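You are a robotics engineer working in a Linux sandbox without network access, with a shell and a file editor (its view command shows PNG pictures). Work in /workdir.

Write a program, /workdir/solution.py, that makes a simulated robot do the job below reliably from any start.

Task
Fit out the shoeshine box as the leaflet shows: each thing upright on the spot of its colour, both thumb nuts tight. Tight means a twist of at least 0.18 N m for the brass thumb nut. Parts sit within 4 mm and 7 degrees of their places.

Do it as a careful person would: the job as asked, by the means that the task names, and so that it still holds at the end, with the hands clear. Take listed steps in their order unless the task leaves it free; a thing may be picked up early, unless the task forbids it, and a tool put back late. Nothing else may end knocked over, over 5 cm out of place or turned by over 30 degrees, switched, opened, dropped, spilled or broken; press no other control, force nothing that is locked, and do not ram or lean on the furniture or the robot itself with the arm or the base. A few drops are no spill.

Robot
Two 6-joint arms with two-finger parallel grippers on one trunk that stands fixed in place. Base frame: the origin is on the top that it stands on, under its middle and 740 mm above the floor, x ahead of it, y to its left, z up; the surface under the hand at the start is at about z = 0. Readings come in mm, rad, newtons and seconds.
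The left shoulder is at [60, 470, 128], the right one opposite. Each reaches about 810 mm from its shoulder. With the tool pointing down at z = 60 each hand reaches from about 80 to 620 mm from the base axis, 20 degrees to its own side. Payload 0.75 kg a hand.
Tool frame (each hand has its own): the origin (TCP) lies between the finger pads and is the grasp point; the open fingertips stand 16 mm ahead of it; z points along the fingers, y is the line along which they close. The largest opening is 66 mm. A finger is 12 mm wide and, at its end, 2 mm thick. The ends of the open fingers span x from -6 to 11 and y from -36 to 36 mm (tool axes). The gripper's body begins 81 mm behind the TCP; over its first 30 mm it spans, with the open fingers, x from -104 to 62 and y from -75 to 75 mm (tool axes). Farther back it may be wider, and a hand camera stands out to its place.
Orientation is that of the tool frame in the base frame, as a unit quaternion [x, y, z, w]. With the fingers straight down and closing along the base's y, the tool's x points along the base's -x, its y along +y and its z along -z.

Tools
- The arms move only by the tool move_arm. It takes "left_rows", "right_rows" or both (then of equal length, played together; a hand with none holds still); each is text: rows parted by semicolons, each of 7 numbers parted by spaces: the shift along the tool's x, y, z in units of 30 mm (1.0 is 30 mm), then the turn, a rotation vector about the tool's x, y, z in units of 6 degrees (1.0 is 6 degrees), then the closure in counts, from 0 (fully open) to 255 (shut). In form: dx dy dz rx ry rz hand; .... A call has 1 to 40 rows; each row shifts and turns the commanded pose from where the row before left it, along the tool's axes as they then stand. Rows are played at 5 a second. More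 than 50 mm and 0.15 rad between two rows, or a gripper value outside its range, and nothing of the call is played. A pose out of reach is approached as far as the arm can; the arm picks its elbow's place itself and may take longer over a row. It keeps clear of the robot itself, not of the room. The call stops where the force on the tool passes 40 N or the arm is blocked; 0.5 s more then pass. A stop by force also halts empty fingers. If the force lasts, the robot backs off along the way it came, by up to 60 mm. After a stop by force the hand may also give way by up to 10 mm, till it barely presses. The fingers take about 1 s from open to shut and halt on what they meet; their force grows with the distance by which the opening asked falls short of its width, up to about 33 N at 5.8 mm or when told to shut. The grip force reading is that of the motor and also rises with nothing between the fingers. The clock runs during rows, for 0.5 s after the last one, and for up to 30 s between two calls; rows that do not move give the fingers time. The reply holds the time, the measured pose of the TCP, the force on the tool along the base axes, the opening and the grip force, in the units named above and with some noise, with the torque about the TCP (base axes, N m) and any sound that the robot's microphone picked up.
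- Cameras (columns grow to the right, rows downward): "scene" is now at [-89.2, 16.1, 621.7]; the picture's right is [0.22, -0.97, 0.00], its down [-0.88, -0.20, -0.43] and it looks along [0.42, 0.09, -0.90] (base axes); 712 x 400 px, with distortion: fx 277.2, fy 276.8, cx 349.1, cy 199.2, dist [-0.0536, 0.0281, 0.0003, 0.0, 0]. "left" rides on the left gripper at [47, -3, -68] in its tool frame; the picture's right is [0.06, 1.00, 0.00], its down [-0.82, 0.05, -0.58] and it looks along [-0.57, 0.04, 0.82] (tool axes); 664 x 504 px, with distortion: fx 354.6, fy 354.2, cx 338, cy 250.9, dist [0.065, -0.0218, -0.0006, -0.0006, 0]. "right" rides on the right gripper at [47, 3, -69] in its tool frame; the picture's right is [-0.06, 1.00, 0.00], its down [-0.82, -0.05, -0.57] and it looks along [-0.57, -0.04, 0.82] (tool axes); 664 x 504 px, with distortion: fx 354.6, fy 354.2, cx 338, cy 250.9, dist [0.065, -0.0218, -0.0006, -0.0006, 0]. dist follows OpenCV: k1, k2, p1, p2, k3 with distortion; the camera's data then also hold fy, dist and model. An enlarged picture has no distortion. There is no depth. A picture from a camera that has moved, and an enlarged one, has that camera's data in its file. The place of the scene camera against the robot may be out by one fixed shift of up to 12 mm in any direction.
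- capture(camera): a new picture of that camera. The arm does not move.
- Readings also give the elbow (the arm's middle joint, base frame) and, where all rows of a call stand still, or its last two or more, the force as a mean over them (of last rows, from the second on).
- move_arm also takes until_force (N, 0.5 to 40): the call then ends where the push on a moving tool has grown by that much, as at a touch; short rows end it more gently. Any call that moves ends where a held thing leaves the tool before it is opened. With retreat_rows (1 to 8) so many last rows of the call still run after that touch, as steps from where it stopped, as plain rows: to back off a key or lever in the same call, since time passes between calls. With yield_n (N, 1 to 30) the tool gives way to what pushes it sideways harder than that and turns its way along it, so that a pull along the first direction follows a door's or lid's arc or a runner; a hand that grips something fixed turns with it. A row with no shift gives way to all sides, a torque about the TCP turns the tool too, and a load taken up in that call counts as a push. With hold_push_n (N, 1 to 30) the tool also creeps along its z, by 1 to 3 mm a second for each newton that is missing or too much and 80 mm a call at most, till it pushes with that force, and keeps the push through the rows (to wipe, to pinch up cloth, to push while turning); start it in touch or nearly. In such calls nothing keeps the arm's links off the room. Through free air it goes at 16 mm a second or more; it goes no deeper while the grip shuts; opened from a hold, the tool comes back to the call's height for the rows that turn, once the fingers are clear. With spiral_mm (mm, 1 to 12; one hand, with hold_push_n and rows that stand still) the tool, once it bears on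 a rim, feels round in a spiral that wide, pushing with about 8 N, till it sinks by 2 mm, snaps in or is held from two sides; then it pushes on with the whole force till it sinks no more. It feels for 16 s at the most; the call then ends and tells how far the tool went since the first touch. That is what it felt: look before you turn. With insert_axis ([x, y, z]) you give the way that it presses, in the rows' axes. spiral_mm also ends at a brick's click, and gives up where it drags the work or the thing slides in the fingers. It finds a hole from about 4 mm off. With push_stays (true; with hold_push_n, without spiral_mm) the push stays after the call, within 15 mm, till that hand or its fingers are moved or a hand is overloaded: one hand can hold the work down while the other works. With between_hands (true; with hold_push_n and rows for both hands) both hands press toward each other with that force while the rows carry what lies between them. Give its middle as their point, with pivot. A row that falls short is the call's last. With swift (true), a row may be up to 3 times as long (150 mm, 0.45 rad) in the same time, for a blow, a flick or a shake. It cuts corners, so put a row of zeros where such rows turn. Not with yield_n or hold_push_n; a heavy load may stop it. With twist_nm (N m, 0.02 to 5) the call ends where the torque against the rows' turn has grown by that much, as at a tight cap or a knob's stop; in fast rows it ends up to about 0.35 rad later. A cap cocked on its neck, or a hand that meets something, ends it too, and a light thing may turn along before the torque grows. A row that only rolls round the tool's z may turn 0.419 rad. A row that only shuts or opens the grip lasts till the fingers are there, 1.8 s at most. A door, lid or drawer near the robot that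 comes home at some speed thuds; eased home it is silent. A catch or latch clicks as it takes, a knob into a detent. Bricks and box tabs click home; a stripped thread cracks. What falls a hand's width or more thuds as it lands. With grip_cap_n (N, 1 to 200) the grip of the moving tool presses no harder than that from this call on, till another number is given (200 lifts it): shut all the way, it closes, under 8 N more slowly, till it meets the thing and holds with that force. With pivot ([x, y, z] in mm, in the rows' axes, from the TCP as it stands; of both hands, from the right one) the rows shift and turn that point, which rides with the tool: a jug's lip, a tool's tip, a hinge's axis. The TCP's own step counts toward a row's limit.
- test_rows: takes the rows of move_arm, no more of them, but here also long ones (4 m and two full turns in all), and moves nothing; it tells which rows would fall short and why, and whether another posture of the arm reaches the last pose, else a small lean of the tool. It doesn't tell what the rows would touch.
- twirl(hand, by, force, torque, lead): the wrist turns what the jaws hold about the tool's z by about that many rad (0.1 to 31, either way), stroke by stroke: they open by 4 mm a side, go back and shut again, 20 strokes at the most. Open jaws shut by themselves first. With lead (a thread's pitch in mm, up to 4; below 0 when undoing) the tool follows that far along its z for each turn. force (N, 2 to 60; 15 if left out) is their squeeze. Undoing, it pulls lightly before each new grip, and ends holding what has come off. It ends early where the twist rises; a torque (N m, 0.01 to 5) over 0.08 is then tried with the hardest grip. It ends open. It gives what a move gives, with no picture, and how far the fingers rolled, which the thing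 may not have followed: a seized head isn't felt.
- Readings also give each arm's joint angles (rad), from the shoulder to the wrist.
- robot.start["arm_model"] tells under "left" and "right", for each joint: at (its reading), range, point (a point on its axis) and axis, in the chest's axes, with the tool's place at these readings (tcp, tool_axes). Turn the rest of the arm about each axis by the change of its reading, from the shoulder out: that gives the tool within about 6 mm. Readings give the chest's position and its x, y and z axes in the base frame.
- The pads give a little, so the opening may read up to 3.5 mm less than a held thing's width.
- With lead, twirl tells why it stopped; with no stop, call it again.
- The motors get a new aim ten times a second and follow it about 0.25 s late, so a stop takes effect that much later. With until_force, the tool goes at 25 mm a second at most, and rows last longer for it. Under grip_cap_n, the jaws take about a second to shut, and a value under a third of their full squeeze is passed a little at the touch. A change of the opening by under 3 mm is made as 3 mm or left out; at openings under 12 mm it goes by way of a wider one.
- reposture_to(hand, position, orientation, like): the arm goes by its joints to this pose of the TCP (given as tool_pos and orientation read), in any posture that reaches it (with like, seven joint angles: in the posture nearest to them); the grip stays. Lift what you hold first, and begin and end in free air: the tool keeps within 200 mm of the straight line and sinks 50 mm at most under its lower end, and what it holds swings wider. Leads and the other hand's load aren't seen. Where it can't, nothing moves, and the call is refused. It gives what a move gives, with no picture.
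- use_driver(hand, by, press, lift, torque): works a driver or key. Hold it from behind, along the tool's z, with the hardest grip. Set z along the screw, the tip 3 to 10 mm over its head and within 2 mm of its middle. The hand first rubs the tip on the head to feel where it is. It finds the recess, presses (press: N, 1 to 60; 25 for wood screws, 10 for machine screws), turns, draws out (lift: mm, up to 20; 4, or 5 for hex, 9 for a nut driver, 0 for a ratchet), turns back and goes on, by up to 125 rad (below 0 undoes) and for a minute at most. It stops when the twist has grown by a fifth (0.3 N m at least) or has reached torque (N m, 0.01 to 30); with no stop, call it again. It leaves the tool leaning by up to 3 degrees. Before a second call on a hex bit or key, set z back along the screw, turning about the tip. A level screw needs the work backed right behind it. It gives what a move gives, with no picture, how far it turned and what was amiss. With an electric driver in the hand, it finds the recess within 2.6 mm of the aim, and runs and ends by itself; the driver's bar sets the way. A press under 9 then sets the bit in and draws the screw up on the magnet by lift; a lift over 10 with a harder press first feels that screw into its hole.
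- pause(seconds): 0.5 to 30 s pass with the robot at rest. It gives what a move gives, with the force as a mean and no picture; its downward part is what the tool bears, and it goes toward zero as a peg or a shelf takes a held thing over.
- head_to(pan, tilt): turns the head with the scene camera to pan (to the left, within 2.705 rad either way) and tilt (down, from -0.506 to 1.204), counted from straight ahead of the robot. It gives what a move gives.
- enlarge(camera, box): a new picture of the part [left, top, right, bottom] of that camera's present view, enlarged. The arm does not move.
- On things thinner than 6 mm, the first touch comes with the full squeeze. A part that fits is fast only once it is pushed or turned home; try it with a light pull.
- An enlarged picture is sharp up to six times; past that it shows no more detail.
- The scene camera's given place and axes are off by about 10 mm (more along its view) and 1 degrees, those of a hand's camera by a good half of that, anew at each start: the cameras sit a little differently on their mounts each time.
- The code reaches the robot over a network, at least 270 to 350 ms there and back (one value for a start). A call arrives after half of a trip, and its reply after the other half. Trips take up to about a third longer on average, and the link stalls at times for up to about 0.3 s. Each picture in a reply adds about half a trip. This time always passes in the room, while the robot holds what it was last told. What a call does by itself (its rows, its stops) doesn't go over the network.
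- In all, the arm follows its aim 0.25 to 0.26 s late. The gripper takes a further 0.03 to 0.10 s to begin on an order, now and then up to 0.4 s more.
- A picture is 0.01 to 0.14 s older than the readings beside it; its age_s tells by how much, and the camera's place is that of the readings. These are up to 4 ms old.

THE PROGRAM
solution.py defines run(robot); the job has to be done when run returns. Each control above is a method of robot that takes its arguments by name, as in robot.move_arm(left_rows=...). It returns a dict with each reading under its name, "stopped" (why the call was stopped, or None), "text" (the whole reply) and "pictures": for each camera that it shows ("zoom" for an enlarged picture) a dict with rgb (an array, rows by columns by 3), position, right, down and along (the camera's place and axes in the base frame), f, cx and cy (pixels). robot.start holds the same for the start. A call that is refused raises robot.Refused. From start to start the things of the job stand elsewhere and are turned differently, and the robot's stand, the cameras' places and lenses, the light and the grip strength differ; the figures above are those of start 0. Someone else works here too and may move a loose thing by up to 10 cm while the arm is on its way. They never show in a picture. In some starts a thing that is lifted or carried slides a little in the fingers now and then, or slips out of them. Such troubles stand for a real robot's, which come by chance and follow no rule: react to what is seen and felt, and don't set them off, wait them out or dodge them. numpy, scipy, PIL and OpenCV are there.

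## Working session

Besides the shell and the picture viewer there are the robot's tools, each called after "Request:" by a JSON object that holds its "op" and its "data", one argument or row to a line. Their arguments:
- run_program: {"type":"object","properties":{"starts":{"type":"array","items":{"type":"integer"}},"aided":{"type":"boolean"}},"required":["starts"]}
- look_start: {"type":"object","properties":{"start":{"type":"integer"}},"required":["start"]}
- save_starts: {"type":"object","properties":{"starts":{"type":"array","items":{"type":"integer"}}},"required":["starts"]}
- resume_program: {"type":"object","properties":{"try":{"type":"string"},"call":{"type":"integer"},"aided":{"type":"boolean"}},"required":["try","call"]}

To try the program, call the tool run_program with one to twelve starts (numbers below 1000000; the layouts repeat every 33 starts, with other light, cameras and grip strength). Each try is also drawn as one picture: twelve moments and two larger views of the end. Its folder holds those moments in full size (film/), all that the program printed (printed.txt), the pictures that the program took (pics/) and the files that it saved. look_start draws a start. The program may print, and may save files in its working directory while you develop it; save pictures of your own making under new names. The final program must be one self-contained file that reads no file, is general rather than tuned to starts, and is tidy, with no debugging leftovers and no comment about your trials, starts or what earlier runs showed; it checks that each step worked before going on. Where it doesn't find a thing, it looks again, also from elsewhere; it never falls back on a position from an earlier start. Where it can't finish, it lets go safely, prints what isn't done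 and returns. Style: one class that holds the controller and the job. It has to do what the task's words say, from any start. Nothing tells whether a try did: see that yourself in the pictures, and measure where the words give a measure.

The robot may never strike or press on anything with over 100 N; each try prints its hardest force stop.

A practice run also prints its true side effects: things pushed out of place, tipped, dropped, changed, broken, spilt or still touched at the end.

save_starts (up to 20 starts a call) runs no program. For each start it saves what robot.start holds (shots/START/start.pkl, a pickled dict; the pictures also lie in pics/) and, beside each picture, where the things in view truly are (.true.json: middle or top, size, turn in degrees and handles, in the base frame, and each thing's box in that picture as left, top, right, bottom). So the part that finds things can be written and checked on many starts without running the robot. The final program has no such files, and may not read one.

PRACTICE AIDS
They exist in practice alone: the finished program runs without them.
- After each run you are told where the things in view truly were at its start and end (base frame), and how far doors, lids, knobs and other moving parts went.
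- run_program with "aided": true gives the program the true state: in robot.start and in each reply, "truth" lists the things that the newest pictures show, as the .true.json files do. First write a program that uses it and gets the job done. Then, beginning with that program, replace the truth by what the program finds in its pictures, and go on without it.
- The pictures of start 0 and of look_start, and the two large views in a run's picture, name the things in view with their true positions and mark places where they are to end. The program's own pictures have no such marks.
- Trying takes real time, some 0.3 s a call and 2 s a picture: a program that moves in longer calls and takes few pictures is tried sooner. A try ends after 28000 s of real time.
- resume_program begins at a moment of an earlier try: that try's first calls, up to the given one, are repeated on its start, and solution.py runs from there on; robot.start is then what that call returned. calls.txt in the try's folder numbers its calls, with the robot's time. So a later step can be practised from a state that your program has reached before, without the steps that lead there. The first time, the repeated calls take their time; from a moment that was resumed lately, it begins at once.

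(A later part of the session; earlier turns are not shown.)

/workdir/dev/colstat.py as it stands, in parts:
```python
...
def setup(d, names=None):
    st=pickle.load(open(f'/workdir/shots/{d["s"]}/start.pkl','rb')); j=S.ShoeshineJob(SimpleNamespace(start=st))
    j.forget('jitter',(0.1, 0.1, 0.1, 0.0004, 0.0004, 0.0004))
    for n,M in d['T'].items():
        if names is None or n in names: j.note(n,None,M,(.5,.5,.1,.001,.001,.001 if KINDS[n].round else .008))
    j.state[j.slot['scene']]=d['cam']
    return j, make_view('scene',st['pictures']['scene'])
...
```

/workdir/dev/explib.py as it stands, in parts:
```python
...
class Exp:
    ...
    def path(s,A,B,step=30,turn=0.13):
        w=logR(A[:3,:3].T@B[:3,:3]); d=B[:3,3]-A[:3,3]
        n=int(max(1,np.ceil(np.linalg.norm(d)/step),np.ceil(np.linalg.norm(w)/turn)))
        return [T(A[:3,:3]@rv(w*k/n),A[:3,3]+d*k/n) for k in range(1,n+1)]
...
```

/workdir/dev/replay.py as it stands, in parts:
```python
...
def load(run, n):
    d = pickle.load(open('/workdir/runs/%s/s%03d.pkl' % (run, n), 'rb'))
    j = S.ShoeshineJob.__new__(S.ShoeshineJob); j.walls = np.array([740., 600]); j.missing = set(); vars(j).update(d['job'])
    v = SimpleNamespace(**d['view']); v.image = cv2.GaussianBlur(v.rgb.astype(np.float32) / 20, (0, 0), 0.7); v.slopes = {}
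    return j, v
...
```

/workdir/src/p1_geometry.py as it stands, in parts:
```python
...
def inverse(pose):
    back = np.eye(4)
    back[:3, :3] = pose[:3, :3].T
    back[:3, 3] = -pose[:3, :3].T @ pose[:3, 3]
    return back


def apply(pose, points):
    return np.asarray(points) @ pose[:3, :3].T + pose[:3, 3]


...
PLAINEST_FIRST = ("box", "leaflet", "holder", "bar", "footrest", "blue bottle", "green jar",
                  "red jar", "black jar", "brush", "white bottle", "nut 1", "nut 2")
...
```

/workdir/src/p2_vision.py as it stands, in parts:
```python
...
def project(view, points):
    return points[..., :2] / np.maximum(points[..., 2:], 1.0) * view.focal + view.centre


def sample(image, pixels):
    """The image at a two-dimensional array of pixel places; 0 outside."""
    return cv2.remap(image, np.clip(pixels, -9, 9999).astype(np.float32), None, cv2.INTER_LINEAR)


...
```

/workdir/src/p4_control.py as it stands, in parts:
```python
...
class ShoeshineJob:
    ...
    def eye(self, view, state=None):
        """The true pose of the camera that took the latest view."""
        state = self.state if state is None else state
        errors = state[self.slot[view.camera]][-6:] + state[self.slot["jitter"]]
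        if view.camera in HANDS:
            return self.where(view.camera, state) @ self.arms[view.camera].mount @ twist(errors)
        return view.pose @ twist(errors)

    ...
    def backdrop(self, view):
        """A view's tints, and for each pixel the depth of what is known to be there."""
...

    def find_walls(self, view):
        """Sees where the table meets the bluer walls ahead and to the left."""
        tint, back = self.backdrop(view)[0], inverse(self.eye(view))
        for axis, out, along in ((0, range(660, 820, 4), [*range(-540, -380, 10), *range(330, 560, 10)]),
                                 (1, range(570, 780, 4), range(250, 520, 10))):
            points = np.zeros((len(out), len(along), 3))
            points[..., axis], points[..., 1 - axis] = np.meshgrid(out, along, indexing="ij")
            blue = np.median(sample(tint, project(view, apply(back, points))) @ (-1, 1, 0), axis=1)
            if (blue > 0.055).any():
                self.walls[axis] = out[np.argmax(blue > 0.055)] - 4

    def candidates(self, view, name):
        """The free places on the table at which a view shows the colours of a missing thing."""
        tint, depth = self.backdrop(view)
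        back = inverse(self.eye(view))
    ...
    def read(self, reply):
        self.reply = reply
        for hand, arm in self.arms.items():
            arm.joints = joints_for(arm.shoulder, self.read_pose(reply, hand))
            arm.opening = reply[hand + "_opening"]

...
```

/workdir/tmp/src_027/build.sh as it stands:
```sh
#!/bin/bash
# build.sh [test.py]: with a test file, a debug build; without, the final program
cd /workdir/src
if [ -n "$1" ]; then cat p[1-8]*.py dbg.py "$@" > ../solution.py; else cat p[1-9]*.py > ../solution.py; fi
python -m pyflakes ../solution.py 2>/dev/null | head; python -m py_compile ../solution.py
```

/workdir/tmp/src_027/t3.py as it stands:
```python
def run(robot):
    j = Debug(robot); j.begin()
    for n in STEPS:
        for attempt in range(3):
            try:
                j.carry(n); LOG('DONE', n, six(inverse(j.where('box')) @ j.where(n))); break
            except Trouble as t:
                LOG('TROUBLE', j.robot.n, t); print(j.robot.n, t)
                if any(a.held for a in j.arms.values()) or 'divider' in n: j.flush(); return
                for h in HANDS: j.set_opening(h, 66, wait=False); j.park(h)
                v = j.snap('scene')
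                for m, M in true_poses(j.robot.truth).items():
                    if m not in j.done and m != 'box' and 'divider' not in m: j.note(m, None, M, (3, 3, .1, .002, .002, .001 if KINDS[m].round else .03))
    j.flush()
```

```bash
cd /workdir; cat src/p6_job.py; cat src/dbg.py src/t3.py
```

```text
    # ------------------------------------------------------------------------ handling

    def inspect(self, hand, name, spreads=(), facing=None):
        """Looks at a thing from close by, if need be from several sides; gives what measure gives."""
        place = apply(self.where(name), (0, 0, KINDS[name].top / 2))
        ground, looks = self.ground(hand), []
        facings = [self.facing(hand, place, yaw, lean)
                   for yaw, lean in ((0, 0.1), (0, 0.35), (0.9, 0.3), (-0.9, 0.3), (0, 0.6))]
        for turned in facings if facing is None else [facing] + facings:
            tool = self.viewpoint(hand, place, turned, 190, ground)
            if tool is not None:
                self.set_opening(hand, 66, wait=False)
                self.travel(hand, tool)
                looks.append(self.measure(self.snap(hand), name, *spreads))
                if looks[-1] or len(looks) > 1:
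                    break
        return True if True in looks else False if False in looks else None

    def lose(self, name):
        """Notes that a thing, or the holder that it stood in, has to be looked for."""
        parent = self.things[name].parent
        self.missing.add(parent if parent == "holder" else name)
        raise Trouble(f"the {name} is not where it was")

    def fetch(self, name, plan):
        """Grips a thing and lifts it."""
        hand, sort = plan.hand, KINDS[name]
        arm = self.arms[hand]
        self.loosen(self.things[name].parent or name, (2, 2, 0, 0, 0, 0.01 * (not sort.round)))
        facing = self.where(name) @ plan.grasp
        facing[:3, 3] = 0
        if self.inspect(hand, name, [NUDGED], facing) is False:
            self.lose(name)
        rise = sort.top - sort.tip + 8
        self.set_opening(hand, sort.width + 12, wait=False)
        self.travel(hand, shift(z=rise + 14) @ self.where(name) @ plan.grasp, (14, 8, 4))
        self.loosen(name, (0.7, 0.7, 0.3, 0, 0, 0.003 * (not sort.round)))
        if self.measure(self.snap(hand), name, NUDGED) is False:
            self.lose(name)
        tool = self.where(name) @ plan.grasp
        self.align(hand, shift(z=rise) @ tool, 1.2)
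        if not self.lower(hand, tool):
            raise Trouble(f"the fingers met something at the {name}")
        self.set_opening(hand, 0)
        if abs(arm.opening - sort.width + 1) > 5:
            raise Trouble(f"the fingers missed the {name}")
        self.hand_over(name, hand, (1, 0.7, 1, 0.025, 0.04, 0.02))
        arm.held = name
        self.glide(hand, shift(z=32) @ self.where(hand))
        self.check_hold(hand)

    def check_hold(self, hand):
        """Makes sure that the hand still has its thing, and sees how it holds it."""
        arm = self.arms[hand]
        name = arm.held
        if arm.opening < KINDS[name].width - 4.5:
            raise Trouble(f"the {name} has slipped out")
        view = self.snap(hand)
        self.loosen(name, CREEP)
        if self.measure(view, name, *SLID) is False:
            self.loosen(name, SLID[1])
            if not self.measure(self.zoom(name), name, SLID[1]):
                raise Trouble(f"the {name} has turned in the fingers")
            view = self.snap(hand)
            self.measure(view, name)
        return view

    def sight(self, hand, parent):
        """Measures the held thing and what it is to go into, from the hand and from the head."""
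        name = self.arms[hand].held
        view = self.check_hold(hand)
        if parent is None:
            return
        self.loosen(parent, (0.4, 0.4, 0, 0, 0, 0.002))
        near = self.measure(view, parent, NUDGED)
        view = self.zoom(parent, name)
        if not self.measure(view, parent, NUDGED) and not near:
            self.missing.add(parent)
            raise Trouble(f"the {parent} is not where it was")
        if not KINDS[name].round:
            self.measure(view, name, SLID[0])

    def best_turn(self, hand, parent, seat):
        """The strain of setting the held thing down at a seat, and the seat as turned for that."""
        name = self.arms[hand].held
        grasp = shift(z=4) @ inverse(self.where(name)) @ self.where(hand)
        strain, spin = self.easiest(hand, name, self.where(parent) @ seat, grasp, self.ground(hand),
                                    parent == "box")
        return strain, seat @ spin

    def put(self, hand, parent, seat):
        """Sets the held thing down: in the box, in the holder or on the table."""
        name = self.arms[hand].held
        sort = KINDS[name]
        gates = sort.gates if parent == "box" else (14,)
        strain, seat = self.best_turn(hand, parent, seat)
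        if strain == np.inf:
            raise Trouble(f"the {name} cannot be set down as it is held")

        def target(height, yaw=0.0):
            return (shift(z=height) @ self.where(parent) @ seat @ turn(z=yaw)
                    @ inverse(self.where(name)) @ self.where(hand))

        def height():
            under = sort.skin[sort.skin[:, 2] < 0.1]
            return apply(inverse(self.where(parent) @ seat) @ self.where(name), under)[:, 2].max()

        swing = 0.45 * (name == "long divider" and parent == "box")
        hovers = [target(gates[0] + extra, swing) for extra in (35, 28, 20)]
        self.travel(hand, next((tool for tool in hovers if self.solve(hand, tool) is not None), hovers[0]))
        self.sight(hand, parent)
        if parent is None or sort.round and sort is not NUT:
            self.align(hand, target(gates[0] + 6), 2)
            self.lower(hand, target(12), slack=2)
            self.sight(hand, parent)
            self.align(hand, target(4), 1 if parent else 3)
            self.lower(hand, target(0), 0, 0.3)
            return
        self.align(hand, target(gates[0] + 7 + 20 * swing, 0.55 * swing), 0.8)
        if swing:
            self.glide(hand, target(gates[0] + 7), 5)
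        for attempt in range(5):
            self.sight(hand, parent)
            for gate in gates:
                self.shuffle(hand, target(gate - 6), 1 + 0.15 * attempt)
                self.sight(hand, parent)
                if height() > gate - 2:
                    break
            else:
                if sort is not NUT:
                    self.shuffle(hand, target(2), 0.7, 1)
                    self.lower(hand, target(0), 0, 0.3)
                return
            self.glide(hand, shift(z=gates[0] + 14 - height()) @ self.where(hand), 5)
            self.sight(hand, parent)
            self.align(hand, target(gates[0] + 7), 0.8)
        raise Trouble(f"the {name} does not go in")

    def release(self, hand, parent):
        arm = self.arms[hand]
        name, arm.held = arm.held, None
        sort = KINDS[name]
        self.hand_over(name, parent, (1.5, 1.5, 1.5, 0.02, 0.02, 0.01))
        if parent is None:
            self.note(name, None, level(self.where(name), 0), (2, 2, 0.1, 0.002, 0.002, 0.02))
        self.set_opening(hand, sort.width + 8)
        self.play(hand, self.raised(hand, arm.joints, sort.top - sort.tip + 20)[1:])

    def regrip(self, hand, name):
        """Opens, turns the wrist far back and takes a nut on its stud afresh."""
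        self.set_opening(hand, 44)
        self.spin(hand, -STROKE / 2 - self.arms[hand].joints[5])
        self.loosen("box", (1, 1, 0, 0, 0, 0.005))
        self.loosen(name, (0, 0, 1, 0, 0, 0))
        view = self.snap(hand)
        self.measure(view, "box", NUDGED)
        if not self.measure(view, name, (0, 0, 4, 0, 0, 0)):
            raise Trouble(f"the {name} is not on its stud")
        tool = (shift(*apply(self.where(name), (0, 0, 6 + FINGERTIP[2, 3])))
                @ turn(z=yaw_of(self.where(hand) @ turn(y=np.pi))) @ turn(y=np.pi))
        self.align(hand, tool, 1.5)
        self.set_opening(hand, 0)
        if abs(self.arms[hand].opening - NUT.width + 1) > 5:
            raise Trouble(f"the fingers missed the {name}")
        self.play(hand, [self.reach(hand, shift(z=-1.5) @ tool)])

    def tighten(self, hand, name, seat):
        """Runs the held nut down its stud stroke by stroke, until it bears the twist asked for."""
        arm = self.arms[hand]
        arm.held = None
        height = (inverse(self.where("box") @ seat) @ self.where(name))[2, 3]
        self.note(name, "box", shift(z=height) @ seat, (0.3, 0.3, 1.5, 0.005, 0.005, 0.001))
        seated = tight = False
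        for _ in range(14):
            self.regrip(hand, name)
            if seated:
                self.spin(hand, 0.35, 0.025)
                self.read(self.robot.pause(seconds=0.6))
                tight = self.reply[hand + "_moment"][2] > TIGHT + WRIST_FRICTION
                if tight:
                    break
            start = arm.joints[5]
            stopped = not self.spin(hand, STROKE / 2 - start, twist_nm=0.15)
            self.things[name].pose[2, 3] -= PITCH * (arm.joints[5] - start) / (2 * np.pi)
            seated = stopped or self.in_box(name)[2, 3] < BAR_TOP - 0.5
        self.set_opening(hand, 44)
        self.play(hand, self.raised(hand, arm.joints, 35)[1:])
        if not tight or self.in_box(name)[2, 3] > BAR_TOP + 2.5:
            raise Trouble(f"the {name} does not get tight")

    def in_box(self, name):
        return inverse(self.where("box")) @ self.where(name)

    # ------------------------------------------------------------------------ the leaflet's steps

    def tour(self, hand, stations):
        """Takes a hand's camera to (place, yaw, lean) one by one, and looks for what is missing."""
        ground, seen = self.ground(hand), 0
        for place, yaw, lean in stations:
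            tool = self.viewpoint(hand, place, self.facing(hand, place, yaw, lean), 330, ground, 26)
            if tool is not None:
                self.travel(hand, tool, (40, 26))
                view = self.snap(hand)
                self.measure(view, hand + " fingers")
                seen += "box" not in self.missing and bool(self.measure(view, "box"))
                self.look_for_missing(view)
        return seen

    def search_table(self):
        """Looks over the whole table with the hands' cameras until nothing is missing."""
        for hand, side in (("right", -1), ("left", 1)):
            for x, y in ((230, 200), (450, 60), (480, 400), (230, 520), (90, 150)):
                if self.missing:
                    self.tour(hand, [((x, side * y, 30), 0, 0.2)])
            self.park(hand)

    def survey(self):
        """Finds the room and all things, and learns each arm's errors from views of the box."""
        for hand in HANDS:
            self.park(hand)
        self.read(self.robot.head_to(pan=0.0, tilt=1.0))
        self.take_stock()
        self.find_walls(self.overview)
        if "box" in self.missing:
            self.search_table()
        if "box" in self.missing:
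            raise Trouble("the box is not to be found")
        place = apply(self.where("box"), (0, 0, 30))
        for hand in HANDS[::-1]:
            postures = ((0, 0.3), (0.9, 0.1), (0.3, -0.15), (-0.9, 0.1), (-0.4, 0.5), (0.4, 0.5))
            if self.tour(hand, [(place, yaw, lean) for yaw, lean in postures]) < 2:
                raise Trouble(f"the {hand} hand does not get the box into view")
            self.park(hand)
        self.search_table()

    def is_seated(self, name, seat):
        sort = KINDS[name]
        misses = [inverse(seat @ spin) @ self.in_box(name) for spin in sort.turns]
        return any(np.linalg.norm(apply(miss, (0, 0, sort.top / 2)) - (0, 0, sort.top / 2)) < 3.2
                   and np.linalg.norm(untwist(miss)[3:5 if sort.round else 6]) < 0.09 for miss in misses)

    def carry(self, plan):
        """Brings a thing to its seat or to a stop; True if it is then seen to sit in its seat."""
        name, hand, (parent, seat) = plan.name, plan.hand, plan.place
        self.park(HANDS[hand == "left"])
        if self.on_stud(name):
            self.travel(hand, shift(z=30) @ self.where(name) @ plan.grasp)
        else:
            self.fetch(name, plan)
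            self.put(hand, parent, seat)
        if KINDS[name] is NUT and plan.direct:
            self.tighten(hand, name, seat)
        else:
            self.release(hand, parent)
        if self.inspect(hand, name, [(4, 4, 2, 0.04, 0.04, 0.02)]) is False:
            self.lose(name)
        return plan.direct and self.is_seated(name, seat)

    def set_aside(self, hand):
        """Sets the held thing down at the easiest stop or, failing that, straight below."""
        name = self.arms[hand].held
        self.play(hand, self.raised(hand, self.arms[hand].joints, 40)[1:])
        self.take_stock()
        stops = sorted(self.stops(name), key=lambda stop: self.best_turn(hand, *stop)[0])
        for parent, seat in stops[:2]:
            with suppress(Trouble):
                self.put(hand, parent, seat)
                self.release(hand, parent)
                return
        with suppress(Trouble):
            self.lower(hand, shift(z=-self.outline(name)[:, 2].min()) @ self.where(hand))
        self.release(hand, None)
        self.missing.add(name)

    def recover(self):
        """After trouble: sets down what a hand still holds and takes both hands out of the way."""
        for hand, arm in self.arms.items():
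            if arm.held and arm.opening < KINDS[arm.held].width - 4.5:
                self.note(arm.held, None, np.eye(4), FIRM)
                self.missing.add(arm.held)
                arm.held = None
            if arm.held:
                self.set_aside(hand)
            elif arm.closure:
                self.set_opening(hand, min(66, arm.opening + 6))
                self.play(hand, self.raised(hand, arm.joints, 60)[1:])
                self.set_opening(hand, 66)
        for hand in HANDS:
            self.park(hand)

    def fit_next(self, sort):
        """Brings one thing of this sort into its seat, in as many attempts as that takes."""
        troubled = False
        for _ in range(8):
            plan = None
            try:
                if troubled:
                    self.recover()
                self.take_stock()
                names = [name for name in STEPS if KINDS[name] is sort and name not in self.done]
                if self.missing & {"box", *names, *(self.things[name].parent for name in names)}:
                    self.recover()
                    self.search_table()
                plans = [self.plan(name) for name in names
                         if not self.missing & {"box", name, self.things[name].parent}]
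                if not plans:
                    raise Trouble(f"the {names[0]} is not to be found")
                plan, troubled = min(plans, key=lambda plan: plan.cost), False
                if plan.cost == np.inf:
                    raise Trouble(f"no hand can bring the {plan.name} to its place")
                if self.carry(plan):
                    self.done.append(plan.name)
                    return
            except Trouble as trouble:
                print(trouble)
                troubled = True
                if plan:
                    self.failures[plan.name, plan.hand, plan.way] += 1
        raise Trouble("too many attempts have failed")

    def run(self):
        try:
            self.survey()
            for name in STEPS:
                self.fit_next(KINDS[name])
            print("The box is fitted out.")
        except Trouble as trouble:
            print(f"Stopped, as {trouble}. Not done:",
                  ", ".join(name for name in STEPS if name not in self.done))
        with suppress(Trouble):
            self.recover()


import pickle, time, os
np.set_printoptions(precision=2, suppress=True, linewidth=200)
TRUE = {'shoeshine box': ['box'], 'long divider': ['long divider'], 'short divider': ['short divider 1', 'short divider 2'],
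        'blue cleaner bottle': ['blue bottle'], 'white whitener bottle': ['white bottle'], 'yellow dauber brush': ['brush'],
        'black cream jar': ['black jar'], 'red cream jar': ['red jar'], 'green cream jar': ['green jar'], 'bridge bar': ['bar'],
        'green footrest': ['footrest'], 'brass thumb nut': ['nut 1', 'nut 2'], 'leaflet': ['leaflet'], 'wooden divider holder': ['holder']}
def true_poses(truth):
    out = {}; left = {k: list(v) for k, v in TRUE.items()}
    for t in truth:
        if left.get(t['name']):
            n = left[t['name']].pop(0); M = shift(t['centre'][0], t['centre'][1], t['foot_top_z'][0]) @ turn(z=math.radians(t['yaw']))
            out[n] = M @ shift(y=-96.5) @ turn(z=-np.pi / 2) if n == 'leaflet' else M
    return out
def six(M):
    d = untwist(M); return '[%.1f %.1f %.1f | %.1f %.1f %.1f]' % (*d[:3], *np.degrees(d[3:]))
class Rec:
    def __init__(s, robot): s._r = robot; s.n = 0; s.start = robot.start; s.Refused = getattr(robot, 'Refused', Exception); s.pics = []; s.truth = None; s.t = 0
    def __getattr__(s, k):
        f = getattr(s._r, k)
        def call(**a):
            r = f(**a); s.n += 1; s.t = r.get('time', s.t)
            if r.get('truth'): s.truth = r['truth']
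            if r.get('stopped') or 'out of reach' in r.get('text', '') or 'sound' in r.get('text', '').lower() or r.get('sounds'):
                LOG(s.n, k, 'STOP' if r.get('stopped') else '', r.get('stopped'), ' / '.join(l for l in r['text'].split('\n') if not l.startswith(('left_', 'right_', 'chest', 'head', 'time', 'left j', 'right j')))[:400])
            return r
        return call
_log = []
def LOG(*a):
    with open('log.txt', 'a') as f: print(*a, file=f)
class Debug(ShoeshineJob):
    def __init__(s, robot):
        s.shown = None; s.count = 0; super().__init__(Rec(robot)); s.robot.truth = robot.start.get('truth')
    def flush(s):
        if s.shown is not None: cv2.imwrite('v%03d_%s.jpg' % (s.shown[2], s.shown[0].camera), s.shown[1]); s.shown = None
    def snap(s, camera, around=None):
        s.flush(); v = super().snap(camera, around); v.number = s.robot.n
        if s.keep and not os.path.exists('/workdir/tmp/nokeep'): pickle.dump(dict(view={**vars(v), 'image': None, 'slopes': {}}, job={k: x for k, x in vars(s).items() if k not in ('robot', 'shown', 'overview', 'reply', 'trace', 'fits')}, truth=s.robot.truth), open('s%03d.pkl' % v.number, 'wb'))
        s.shown = (v, cv2.resize(v.rgb[:, :, ::-1], None, fx=1.5, fy=1.5, interpolation=cv2.INTER_CUBIC), v.number); return v
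    keep = True; fits = []
    def fit(s, view, name):
        t = time.time(); f = super().fit(view, name)
        if f:
            s.fits.append('%.2f n%d s%.1f %s' % (f.share, len(f.edges.found), f.surprise, six(twist(f.move)) if f.surprise > 1.5 or s.fits else ''))
            if s.shown is not None and s.shown[0] is view and len(s.fits) == 1:
                px = project(view, apply(inverse(s.eye(view)) @ s.where(name) @ twist(f.move), f.edges.points))
                for p, ok in zip(px, f.edges.found): cv2.circle(s.shown[1], tuple(np.round(((p + .5) * 1.5 - .5) * 16).astype(int).tolist()), 18, (0, 255, 0) if ok else (0, 0, 255), -1, cv2.LINE_AA, 4)
        return f
    def align(s, hand, tool, *a, **k):
        s.trace = []; ok = super().align(hand, tool, *a, **k); LOG('  %d align %s' % (s.robot.n, ' '.join('%.1f/%.1f(%.0f)' % e for e in s.trace))); return ok
    trace = []; verbose = False
    def error(s, hand, tool):
        e = super().error(hand, tool); t = (*e, s.reply[hand + '_contact_force'][2])
        if s.verbose and (not s.trace or s.trace[-1] != t):
            W = turn(z=s.arms[hand].joints[0]); now = s.where(hand); d = now @ inverse(tool)
            LOG('      err rad/tan/z %s rot %s' % (W[:3, :3].T @ (now - tool)[:3, 3], np.degrees(W[:3, :3].T @ untwist(d)[3:])))
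        if not s.trace or s.trace[-1] != t: s.trace.append(t)
        return e
    def from_truth(s, names=None):
        for n, M in true_poses(s.robot.truth).items():
            if n not in s.things: s.note(n, None, M, (3, 3, .1, .002, .002, .001 if KINDS[n].round else .03))
        for n in KINDS:
            if 'divider' in n and n in s.things and 'holder' in s.things and s.things[n].parent is None:
                y = 35 * round((inverse(s.where('holder')) @ s.where(n))[1, 3] / 35); s.note(n, 'holder', shift(0, y, 12), (1, .5, .1, .01, .002, .006))
    def off(s, name):
        if name not in KINDS or name == 'leaflet' or not s.robot.truth: return ''
        c = apply(s.where(name), (0, 0, KINDS[name].top / 2)); key = [k for k, v in TRUE.items() if name in v][0]
        ts = [t for t in s.robot.truth if t['name'] == key]
        if not ts: return ''
        t = min(ts, key=lambda t: np.linalg.norm(c - t['centre'])); d = c - t['centre']
        return 'OFF %.1f %.1f %.1f' % tuple(d) + ('' if KINDS[name].round else ' yaw %.1f' % ((np.degrees(yaw_of(s.where(name))) - t.get('yaw', 0) + 90) % 180 - 90))
    def measure(s, view, name, *a):
        s.fits = []; ok = super().measure(view, name, *a)
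        LOG('   %d %s sees %s: %s  %s  %s' % (s.robot.n, view.camera, name, ok, ' // '.join(s.fits), s.off(name))); return ok
    def carry(s, p):
        LOG('== %d t%d PLAN %s %s cost %.1f direct %s grasp %s' % (s.robot.n, s.robot.t, p.name, p.hand, p.cost, p.direct, six(p.grasp)))
        try: ok = super().carry(p)
        except Trouble as t: LOG('TROUBLE', s.robot.n, t); raise
        LOG('DONE' if ok else 'STOPOVER' if not p.direct else 'MISPLACED', p.name, six(inverse(s.where('box') @ p.place[1]) @ s.where(p.name))); return ok
    def recover(s):
        LOG('RECOVER', s.robot.n)
        try: super().recover()
        except Trouble as t: LOG('TROUBLE in recover', s.robot.n, t); raise
    def candidates(s, view, name):
        c = super().candidates(view, name); s.fits = []; LOG('   %d %s seeks %s:' % (s.robot.n, view.camera, name), ' '.join('%.2f@%d,%d' % (a, *P[:2, 3]) for a, P in c)); return c
    def find(s, view, name):
        super().find(view, name)
        if name in s.missing: LOG('   NOT FOUND', name, ' // '.join(s.fits))
    def find_walls(s, view): super().find_walls(view); LOG('walls', s.walls)
    def spin(s, hand, angle, pace=0.4, **k):
        r = super().spin(hand, angle, pace, **k)
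        if pace < 0.1: LOG('  twist', s.reply[hand + '_moment'])
        return r
    def shuffle(s, hand, tool, *a):
        super().shuffle(hand, tool, *a); LOG('  %d shuffle %.1f/%.1f f %s' % (s.robot.n, *s.error(hand, tool), s.reply[hand + '_contact_force']))
    def verdict(s):
        s.snap('scene'); s.flush()
        if not s.robot.truth: return
        T = true_poses(s.robot.truth); out = []
        for n in STEPS:
            if n not in T: out.append(n + ' unseen'); continue
            M = inverse(T['box']) @ T[n]; k = KINDS[n]
            d, a = min((np.linalg.norm((M - seat)[:3, 3]), min(abs(np.degrees(yaw_of(inverse(seat @ t) @ M))) for t in k.turns)) for seat in k.seats)
            out.append('%s %.1f' % (n.replace('divider', 'div').replace(' bottle', '').replace(' jar', ''), d) + ('' if k.round else '/%.0f' % a) + ('!!' if d > 3.9 or not k.round and a > 6 else ''))
        LOG('VERDICT t%d' % s.robot.t, ', '.join(out))
    def lower(s, hand, tool, *a, **k):
        s.trace = []; ok = super().lower(hand, tool, *a, **k); LOG('  %d lower %s %s f %s' % (s.robot.n, ok, ' '.join('%.1f/%.1f(%.0f)' % e for e in s.trace), s.reply[hand + '_contact_force'])); return ok
    def set_opening(s, hand, opening, wait=True, **k):
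        super().set_opening(hand, opening, wait, **k)
        if wait: LOG('  %d opening %.1f -> %.1f force %.1f' % (s.robot.n, opening, s.arms[hand].opening, s.reply[hand + '_grip_force']))
    def check_hold(s, hand):
        v = super().check_hold(hand); n = s.arms[hand].held; LOG('  in hand', six(inverse(s.where(n)) @ s.where(hand) @ FINGERTIP @ turn(y=np.pi)), 'opening', s.arms[hand].opening); return v
    @classmethod
    def resume(cls, robot, run, n, overview=4):
        j = cls.__new__(cls); j.shown = None; d = pickle.load(open('/workdir/runs/%s/s%03d.pkl' % (run, n), 'rb'))
        vars(j).update(d['job']); j.robot = Rec(robot); j.robot.n = n; j.robot.truth = d['truth']
        j.overview = SimpleNamespace(**pickle.load(open('/workdir/runs/%s/s%03d.pkl' % (run, overview), 'rb'))['view'])
        j.overview.image = cv2.GaussianBlur(j.overview.rgb.astype(np.float32) / 20, (0, 0), 0.7); j.read(j.robot.pause(seconds=0.5)); return j
def run(robot):
    j = Debug(robot); j.run(); j.verdict()
```

```bash
cd /workdir; cat dev/plan_all.py; cat dev/findtest.py; cat dev/colstat.py | head -50; cat tmp/pa0.txt tmp/pa1.txt | cut -c1-260
```

```text
import sys; sys.path.insert(0,'/workdir/dev')
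from colstat import *
import time
D=pickle.load(open('/workdir/dev/set.pkl','rb'))
def job(s):
    d=D[s]; j,v=setup(d); j.missing=set(PLAINEST_FIRST)-set(d['T']); T=d['T']
    j.state[:]=0
    if (inverse(T['holder'])@T['long divider'])[1,3]<0: j.things['holder'].pose=T['holder']@turn(z=np.pi)
    for n,seat in IN_HOLDER.items(): j.note(n,'holder',seat,FIRM)
    j.state[j.slot['scene']]=d['cam']; j.find_walls(v); j.state[:]=0
    for h in HANDS:
        p=j.arms[h].shoulder+(250,-20*np.sign(j.arms[h].shoulder[1]),160); j.arms[h].joints=j.solve(h,shift(*p)@j.facing(h,p))
    return j
if __name__=='__main__':
  for s in map(int,sys.argv[1:]):
    j=job(s); out=[]; t=time.time()
    for step in STEPS:
        txt=''
        for k in range(3):
            p=min((j.plan(n) for n in STEPS if KINDS[n] is KINDS[step] and n not in j.done),key=lambda p:p.cost); n=p.name
            if p.cost==np.inf: txt+='FAIL'; j.note(n,*j.home(n),FIRM); break
            txt+='%s%d'%(p.hand[0].upper(),round(np.degrees(np.pi-tilt_of(p.grasp))))+('' if KINDS[n].round else '@%d'%p.grasp[0,3])+(('(%.1f)'%p.cost if p.cost>2 else '') if p.direct else '>')
            j.note(n,*p.place,FIRM)
            if p.direct: break
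        j.done.append(n); out.append(txt)
    print(s,'%d'%j.walls[1],' '.join(out),'%.0fs'%(time.time()-t),flush=True)
import sys; sys.path.insert(0,'/workdir/dev')
from colstat import *
import time
ORDER=['box','leaflet','holder','bar','footrest','blue bottle','green jar','red jar','black jar','brush','white bottle','nut 1','nut 2']
for d in pickle.load(open('/workdir/dev/set.pkl','rb')):
    if len(sys.argv)>1 and str(d['s']) not in sys.argv[1:]: continue
    j,v=setup(d,[]); out=[]; t=time.time(); T=dict(d['T'])
    for n in ORDER:
        c=j.candidates(v,n)
        if n not in T: continue
        def same(P,M): return np.linalg.norm(P[:2,3]-M[:2,3])<14 and (KINDS[n].round or np.cos((yaw_of(P)-yaw_of(M))*(1 if n=='holder' else len(KINDS[n].turns)))>.97)
        if n=='nut 1' and c and same(c[0][1],T['nut 2']): T['nut 1'],T['nut 2']=T['nut 2'],T['nut 1']
        if n=='holder' and (inverse(T[n])@T['long divider'])[1,3]<0: T[n]=T[n]@turn(z=np.pi)
        k=[i for i,(s,P) in enumerate(c) if same(P,T[n])]
        other=max([s for i,(s,P) in enumerate(c) if i not in k],default=0)
        if not k or k[0]>0 or c[0][0]<.5 or other>c[0][0]-.1: out.append('%s:%s(%.2f/%.2f)'%(n,k[0] if k else '-',c[k[0]][0] if k else 0,other))
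        j.note(n,None,T[n],FIRM)
        if n=='holder':
            for m in IN_HOLDER: j.note(m,'holder',IN_HOLDER[m],FIRM)
    print(d['s'],' '.join(out),'%.0fs'%(time.time()-t),flush=True)
import sys; sys.path.insert(0,'/workdir/dev')
from replay import *
import json, os
def setup(d, names=None):
    st=pickle.load(open(f'/workdir/shots/{d["s"]}/start.pkl','rb')); j=S.ShoeshineJob(SimpleNamespace(start=st))
    j.forget('jitter',(0.1, 0.1, 0.1, 0.0004, 0.0004, 0.0004))
    for n,M in d['T'].items():
        if names is None or n in names: j.note(n,None,M,(.5,.5,.1,.001,.001,.001 if KINDS[n].round else .008))
    j.state[j.slot['scene']]=d['cam']
    return j, make_view('scene',st['pictures']['scene'])
def ring(r,z,n=8,x=0,y=0):
    a=np.arange(n)*2*np.pi/n; return np.c_[x+r*np.cos(a),y+r*np.sin(a),0*a+z]
def relative(j,v):
    back=inverse(j.eye(v)); bodies=[(back@p,s) for p,s in j.bodies()]
    log=np.log(v.image*20+6)
    pts=apply(back,[(x,y,0) for x in range(0,720,20) for y in range(-540,600,20)]); px=project(v,pts)
    keep=(sample(v.valid,px[None])[0]>0)&(cast(v,bodies,px)[0]>1e5); px=px[keep]
    val=sample(log,px[None])[0]; size=np.array(v.rgb.shape[1::-1])
    def basis(p): u=p/size-.5; return np.stack([np.ones(u.shape[:-1]),u[...,0],u[...,1],u[...,0]**2,u[...,0]*u[...,1],u[...,1]**2],-1)
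    mid=np.median(val,0); B=basis(px); co=np.zeros((6,3))
    for it in range(6):
        w=1/(1+(np.linalg.norm(val-mid-B@co,axis=1)/.12)**4)
        co=np.linalg.solve((B.T*w)@B+np.diag([0,.3,.3,.3,.3,.3]),(B.T*w)@(val-mid))
    grid=np.stack(np.meshgrid(np.arange(size[0]),np.arange(size[1])),-1)
    return log-mid-basis(grid)@co, bodies
if __name__=='__main__':
    M={'red lid':('red jar',ring(10,55.6)),'green lid':('green jar',ring(10,55.6)),'black lid':('black jar',ring(10,55.6)),'blue cap':('blue bottle',ring(5,94.8)),'white cap':('white bottle',ring(5,94.8)),
       'blue sh':('blue bottle',ring(15,74)),'white sh':('white bottle',ring(15,74)),
       'brush top':('brush',ring(4,75)),'brush fl':('brush',ring(12,30.5)),'nut':('nut 1',ring(9.5,16)),'nut2':('nut 2',ring(9.5,16)),'bar':('bar',np.array([(x,0,12) for x in(-100,-70,0,70,100)])),
       'sole':('footrest',np.array([(x,0,12) for x in(-70,-60,-15,-5,33,68)])),'floor':('box',np.array([(x,y,12) for x in(-40,40) for y in(-30,0,30)])),'rim':('box',np.array([(x,y,46) for x in(-60,0,60) for y in(-72,72)])),
       'div':('long divider',np.array([(x,0,44) for x in(-100,-70,0,70,100)])),'divside':('long divider',np.array([(x,y,33) for x in(-100,-70,0,70,100) for y in(-2.5,2.5)]))}
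    for c,p in SPOTS.items(): M['spot '+c]=('box',ring(9,12.1,4,*p))
    F={k:[] for k in M}; F['table']=[]
    for d in pickle.load(open('/workdir/dev/set.pkl','rb')):
        j,v=setup(d); rel,bodies=relative(j,v); rel=rel.astype(np.float32)
        for k,(n,p) in M.items():
            if n not in j.things: continue
            seen=apply(inverse(j.eye(v))@j.where(n),p); px=project(v,seen); ok=(np.abs(cast(v,bodies,px)[0]-seen[:,2])<6)&(sample(v.valid,px[None])[0]>0)
            if ok.any(): F[k].append(np.median(sample(rel,px[ok][None])[0],0))
        pts=apply(inverse(j.eye(v)),np.random.rand(20,3)*(600,1000,0)-(0,500,0)); px=project(v,pts); ok=(cast(v,bodies,px)[0]>1e5)&(sample(v.valid,px[None])[0]>0); F['table']+=list(sample(rel,px[ok][None])[0])
    for k,f in F.items():
        f=np.array(f); g=np.c_[f[:,0]-f[:,1],f[:,2]-f[:,1],f.mean(1)]
        print('%-11s n%3d'%(k,len(f)),'  '.join('%s %5.2f %5.2f %5.2f'%(n,*np.percentile(g[:,i],[3,50,97])) for i,n in enumerate(['r-g','b-g','L'])))
0 698 L0@-11 L10@32 L10@41 L29 R29 R0>L29 R0 R19 R39(2.4) L0@3 R0>L0 R0 L0@-10 9s
1 594 L19@-1 L0@-20>L29@-37(3.8) L13@-26(2.5) R26(17.8) R26(22.7) R0 R0>L10(2.8) R19(2.1) R0(3.8) R19@61 L0 R0 L26@-3(2.6) 11s
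2 694 L0@-11 L10@-32 L10@-32 R13(2.4) R29 L29(2.0) R26(15.0) R19 R39(2.4) L10@-14 L0 R0(3.0) L10@-13 7s
3 698 L0@-11 L10@-32 L10@32 L29 R29 R0>L0 R0 R19 R39(2.4) L0@11 R0>L0 R0 L0@-10 9s
4 698 L0@-11 L10@-32 L10@32 R0>L19 R29 R10>L0 R10 R19 L29 L0@11 L0 L10>R0 L0@-10 7s
5 566 L29@10(2.5) L29@-28>R19@25 L29@-28(2.3) R10 R0 R0 R26 R0 R13 R10@14 R0>L0 R26>R0 L13@-7>R0@-10 10s
6 646 L0@-11 L10@41 L10@32 R0 R19 R29 R0 R10 R19 FAIL L0 R10>R0 L10@-13 7s
7 566 L0@-11 L10@-32 L0@-20 R0 R19 R0>L0 R13 R19 L19 L10@-14 R0>L0 R0 L10@-13 9s
8 594 L19@-1 L10@32>R19@-25 L10@32 R0 R19 R29 R0 R19 R19 R10@14 R0>L0 R0 L19@-15(2.1) 8s
9 598 L19@-1 L29@-28(2.5) L10@-32 R29 R19 R0 R10>L10(2.5) L19 R0(3.5) R19@-61 R0>L0 R0 L0@-17>R29@-18 11s
10 598 L19@-1 L10@32>R10@-32 L13@-17>L19@-25 R0 R10 R19 R0 R10 R19 R0@11 R0>L0 R0 L29@-18 8s
11 586 L0@-11 L10@-41 L10@-32 R0>L19 R29 L29 R13 L13 R0>L0 L0@-3 R0>L0 R0 L0@-10 11s
12 566 L10@-14 L10@32>R10@-32 L10@32 R0 R10 R26 R0 R19 R19 R10@14 R0>L0 R0 L26@-24 8s
13 566 L0@11 L10@23(4.7) L26@-13>L0@20 R0>L19 R29 R0>L0 R13 L10 R0>L13 L0@3 R0>L0 R0 L0@-17 12s
14 566 L10@-14 L10@-32>R10@-32 L10@-32 R0 R10 R19 R13 R0 R26 FAIL L0 R26>R0 L19@-15 7s
15 598 L10@0 L0@-20 L0@-20 R10 R10 R19 R10>L0 R26>L0 R10>L10 L10@14 R0>L0 L19(11.8) L10@-14 11s
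16 694 L0@-11 L10@-32 L10@-41 R0>L29 R29 R0>L0 R13 R26 R0>L19 L10@14 L0 R0 L10@-13 7s
17 662 L0@-11 L10@-32 L10@-32 R0>L29 L29 R0>L0 R26(26.5) R29 L29 L10@-14 R0>L0 R10(6.1) L10@-13 13s
18 566 L10@-14 L10@23>R10@-41 L10@23 R0 R0 R19 R0 R0 R10 R0@56 R0>L0 R10>R0 L26@-24 10s
19 694 L0@-11 L10@41 L10@41(2.6) R10>L19 L0 R10>L0 R13 R26 R10>L0 L0@-18 R0>L0 R0 L0@-17 12s
20 586 L29@10(2.4) L10@-41>R19@-25 L19@-25 R0 R19 R29 R26(4.1) R10 R19 R10@-14 L0(2.5) R0 L26@-3>R26@-3 8s
21 646 L0@-11 L0@-29 L10@41 R0 R19 R10>L0 R0 L10 R29 L10@0 R0>L0 R0 L0@-17 9s
22 598 L10@-14 L10@-32>R10@-32 L0@-20 R0 R19 R29 R13 R10 R19 R13@-21 R0>L0 R0 L19@-15 8s
23 566 L19@-1 L10@-32>R10@-41 L10@-23 R0 L29 R19 R13 R19 R19 L26@10 R0>L0 R26>R0 L19@-15 10s
24 694 L0@-11 L10@-32 L10@-41 R0 R19 R0>L0 R0 R19 L19 L10@0 R0>L0 R0 L10@-13 9s
25 594 L10@-14 R29@37 L0@-20 R0 R19 R29 R0 R10 R26(27.3) L29@64(2.5) R0>L0 R0 L19@-15 9s
26 566 L10@60 R39@40(4.7) L26@-13>L13@-26 R0 R10 R19 R0 R0 R26(2.9) R0@56 R0>L0 R26>R0 L10@-13 9s
27 646 L0@-11 L10@-32 L10@-32 R0 R10 R29 R0 R10 R26 L10@0 L0 R26>R0 L0@-10 6s
28 698 L0@-11 L10@32 L10@32 L29 R29 R0>L0 R10 R19 R39(2.3) L0@-18 L0 R19>R0 L0@-10 7s
29 694 L0@-11 L0@-29 L10@41 R26 R29 R10>L0 R0 R19 R29(2.4) L0@-11 R0>L0 R0 L0@-10 9s
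30 566 FAIL R39@31(3.2) R39@40(3.9) R0 R0 R0 R26(26.0) R0 R0 R0@-3 R0(2.5) R0 L0@-17>R0@-10 5s
31 686 L10@0 L10@41(2.2) L29@46(22.2) R0 L10 R10>L0 R26(8.6) R19 R39(2.4) L0@3 L0 R0 L0@-10 7s
32 574 L0@-11 L10@32 L19@34 L29 R19 R10 R0>L0 R29(2.1) R0>L19 L0@11 R0>L0 R0(2.3) L10@-14 10s
```

```bash
cd /workdir; ls runs | tail -22; ls runs/027_start10 | head -20; cat dev/replay.py | head -40
```

```text
018_start0
019_start0
019_start21
020_start0
020_start2
020_start21
020_start3
021_start3
022_start3
023_start2
024_start2
025_start2
026_start2
027_start0
027_start11
027_start13
027_start15
027_start3
027_start4
027_start7
027_start8
028_start0
import sys, pickle, importlib.util
spec = importlib.util.spec_from_file_location('sol', '/workdir/solution.py'); S = importlib.util.module_from_spec(spec); sys.modules['sol'] = S; spec.loader.exec_module(S)
globals().update({k: v for k, v in vars(S).items() if not k.startswith('__')})
def load(run, n):
    d = pickle.load(open('/workdir/runs/%s/s%03d.pkl' % (run, n), 'rb'))
    j = S.ShoeshineJob.__new__(S.ShoeshineJob); j.walls = np.array([740., 600]); j.missing = set(); vars(j).update(d['job'])
    v = SimpleNamespace(**d['view']); v.image = cv2.GaussianBlur(v.rgb.astype(np.float32) / 20, (0, 0), 0.7); v.slopes = {}
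    return j, v
def overlay(j, v, names, fits, out, scale=1.5):
    im = cv2.resize(v.rgb[:, :, ::-1], None, fx=scale, fy=scale, interpolation=cv2.INTER_CUBIC)
    for name, f in zip(names, fits):
        if not f: continue
        px = project(v, apply(inverse(j.eye(v)) @ j.where(name) @ twist(f.move), f.edges.points))
        for p, ok in zip(px, f.edges.found): cv2.circle(im, tuple(np.round(((p + .5) * scale - .5) * 16).astype(int).tolist()), 18, (0, 255, 0) if ok else (0, 0, 255), -1, cv2.LINE_AA, 4)
    cv2.imwrite(out, im)
def desc(f): return 'hidden' if not f else 'share %.2f n %d surprise %.1f move %s sd %s' % (f.share, len(f.edges.found), f.surprise, six(twist(f.move)), np.sqrt(np.diag(f.covariance)[:3]))ls: cannot access 'runs/027_start10': No such file or directory
```

```bash
cd /workdir; cat > dev/walltest.py <<'EOF'
import sys; sys.path.insert(0,'/workdir/dev')
from colstat import *
for d in pickle.load(open('/workdir/dev/set.pkl','rb')):
    j,v=setup(d); j.missing=set(PLAINEST_FIRST)-set(d['T']); j.find_walls(v); print(d['s'], j.walls, end=' | ')
EOF
python - <<'EOF'
import re
p='/workdir/src/p4_control.py'; s=open(p).read()
old=s[s.index('    def find_walls'):s.index('    def candidates')]
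new='''    def find_walls(self, view):
        """Sees where the table meets the bluer walls ahead and to the left."""
        (tint, depth), back = self.backdrop(view), inverse(self.eye(view))
        for axis, out, along in ((0, range(660, 860, 4), range(-540, 560, 10)),
                                 (1, range(560, 820, 4), range(150, 660, 10))):
            points = np.zeros((len(out), len(along), 3))
            points[..., axis], points[..., 1 - axis] = np.meshgrid(out, along, indexing="ij")
            pixels = project(view, apply(back, points))
            blue, free = sample(tint, pixels) @ (-1, 1, 0) > 0.055, sample(depth, pixels) > 9e5
            votes = (free * (blue - 0.5)).sum(1)
            if votes.max() > 0:
                self.walls[axis] = out[np.argmin(votes.cumsum())]

'''
s=s.replace(old,new); open(p,'w').write(s)
EOF
src/build.sh t3.py; python dev/walltest.py
```

```text
0 [744. 700.] | 1 [748. 596.] | 2 [748. 696.] | 3 [744. 696.] | 4 [700. 696.] | 5 [744. 568.] | 6 [748. 608.] | 7 [740. 684.] | 8 [700. 560.] | 9 [752. 596.] | 10 [748. 596.] | 11 [748. 696.] | 12 [736. 592.] | 13 [748. 680.] | 14 [748. 592.] | 15 [752. 600.] | 16 [748. 692.] | 17 [752. 688.] | 18 [740. 592.] | 19 [752. 696.] | 20 [744. 596.] | 21 [744. 644.] | 22 [752. 596.] | 23 [748. 560.] | 24 [752. 696.] | 25 [744. 560.] | 26 [700. 560.] | 27 [696. 648.] | 28 [748. 696.] | 29 [744. 696.] | 30 [856. 560.] | 31 [692. 588.] | 32 [748. 692.] | 33 [740. 684.] | 34 [744. 596.] | 35 [748. 696.] | 36 [700. 696.] | 37 [744. 692.] | 38 [752. 596.] | 39 [740. 640.] | 40 [744. 696.] | 41 [700. 560.] | 42 [748. 596.] | 43 [744. 596.] | 44 [748. 576.] | 45 [752. 596.] | 46 [752. 684.] | 47 [748. 592.] | 48 [748. 560.] | 49 [748. 692.] | 50 [748. 632.] | 51 [740. 576.] | 52 [748. 696.]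 | 
```

```bash
cd /workdir; cat > dev/wallview.py <<'EOF'
import sys; sys.path.insert(0,'/workdir/dev')
from colstat import *
ims=[]
for d in pickle.load(open('/workdir/dev/set.pkl','rb')):
    if str(d['s']) not in sys.argv[1:]: continue
    j,v=setup(d); j.missing=set(PLAINEST_FIRST)-set(d['T']); t,dep=j.backdrop(v)
    b=np.clip((t@(-1,1,0))*1000+128,0,255).astype(np.uint8); b[dep<9e5]=0
    im=v.rgb[:,:,::-1].copy()
    for y in (600,700):
        p=project(v,apply(inverse(j.eye(v)),[(150,y,0),(745,y,0),(745,-540,0)])).astype(np.int32); cv2.polylines(im,[p],False,(0,0,255),1)
    ims.append(np.hstack([im,cv2.cvtColor(b,cv2.COLOR_GRAY2BGR)]))
cv2.imwrite('/workdir/tmp/w.png',np.vstack(ims))
EOF
python dev/wallview.py 30 23 6 21
```

```text
(no output)
```

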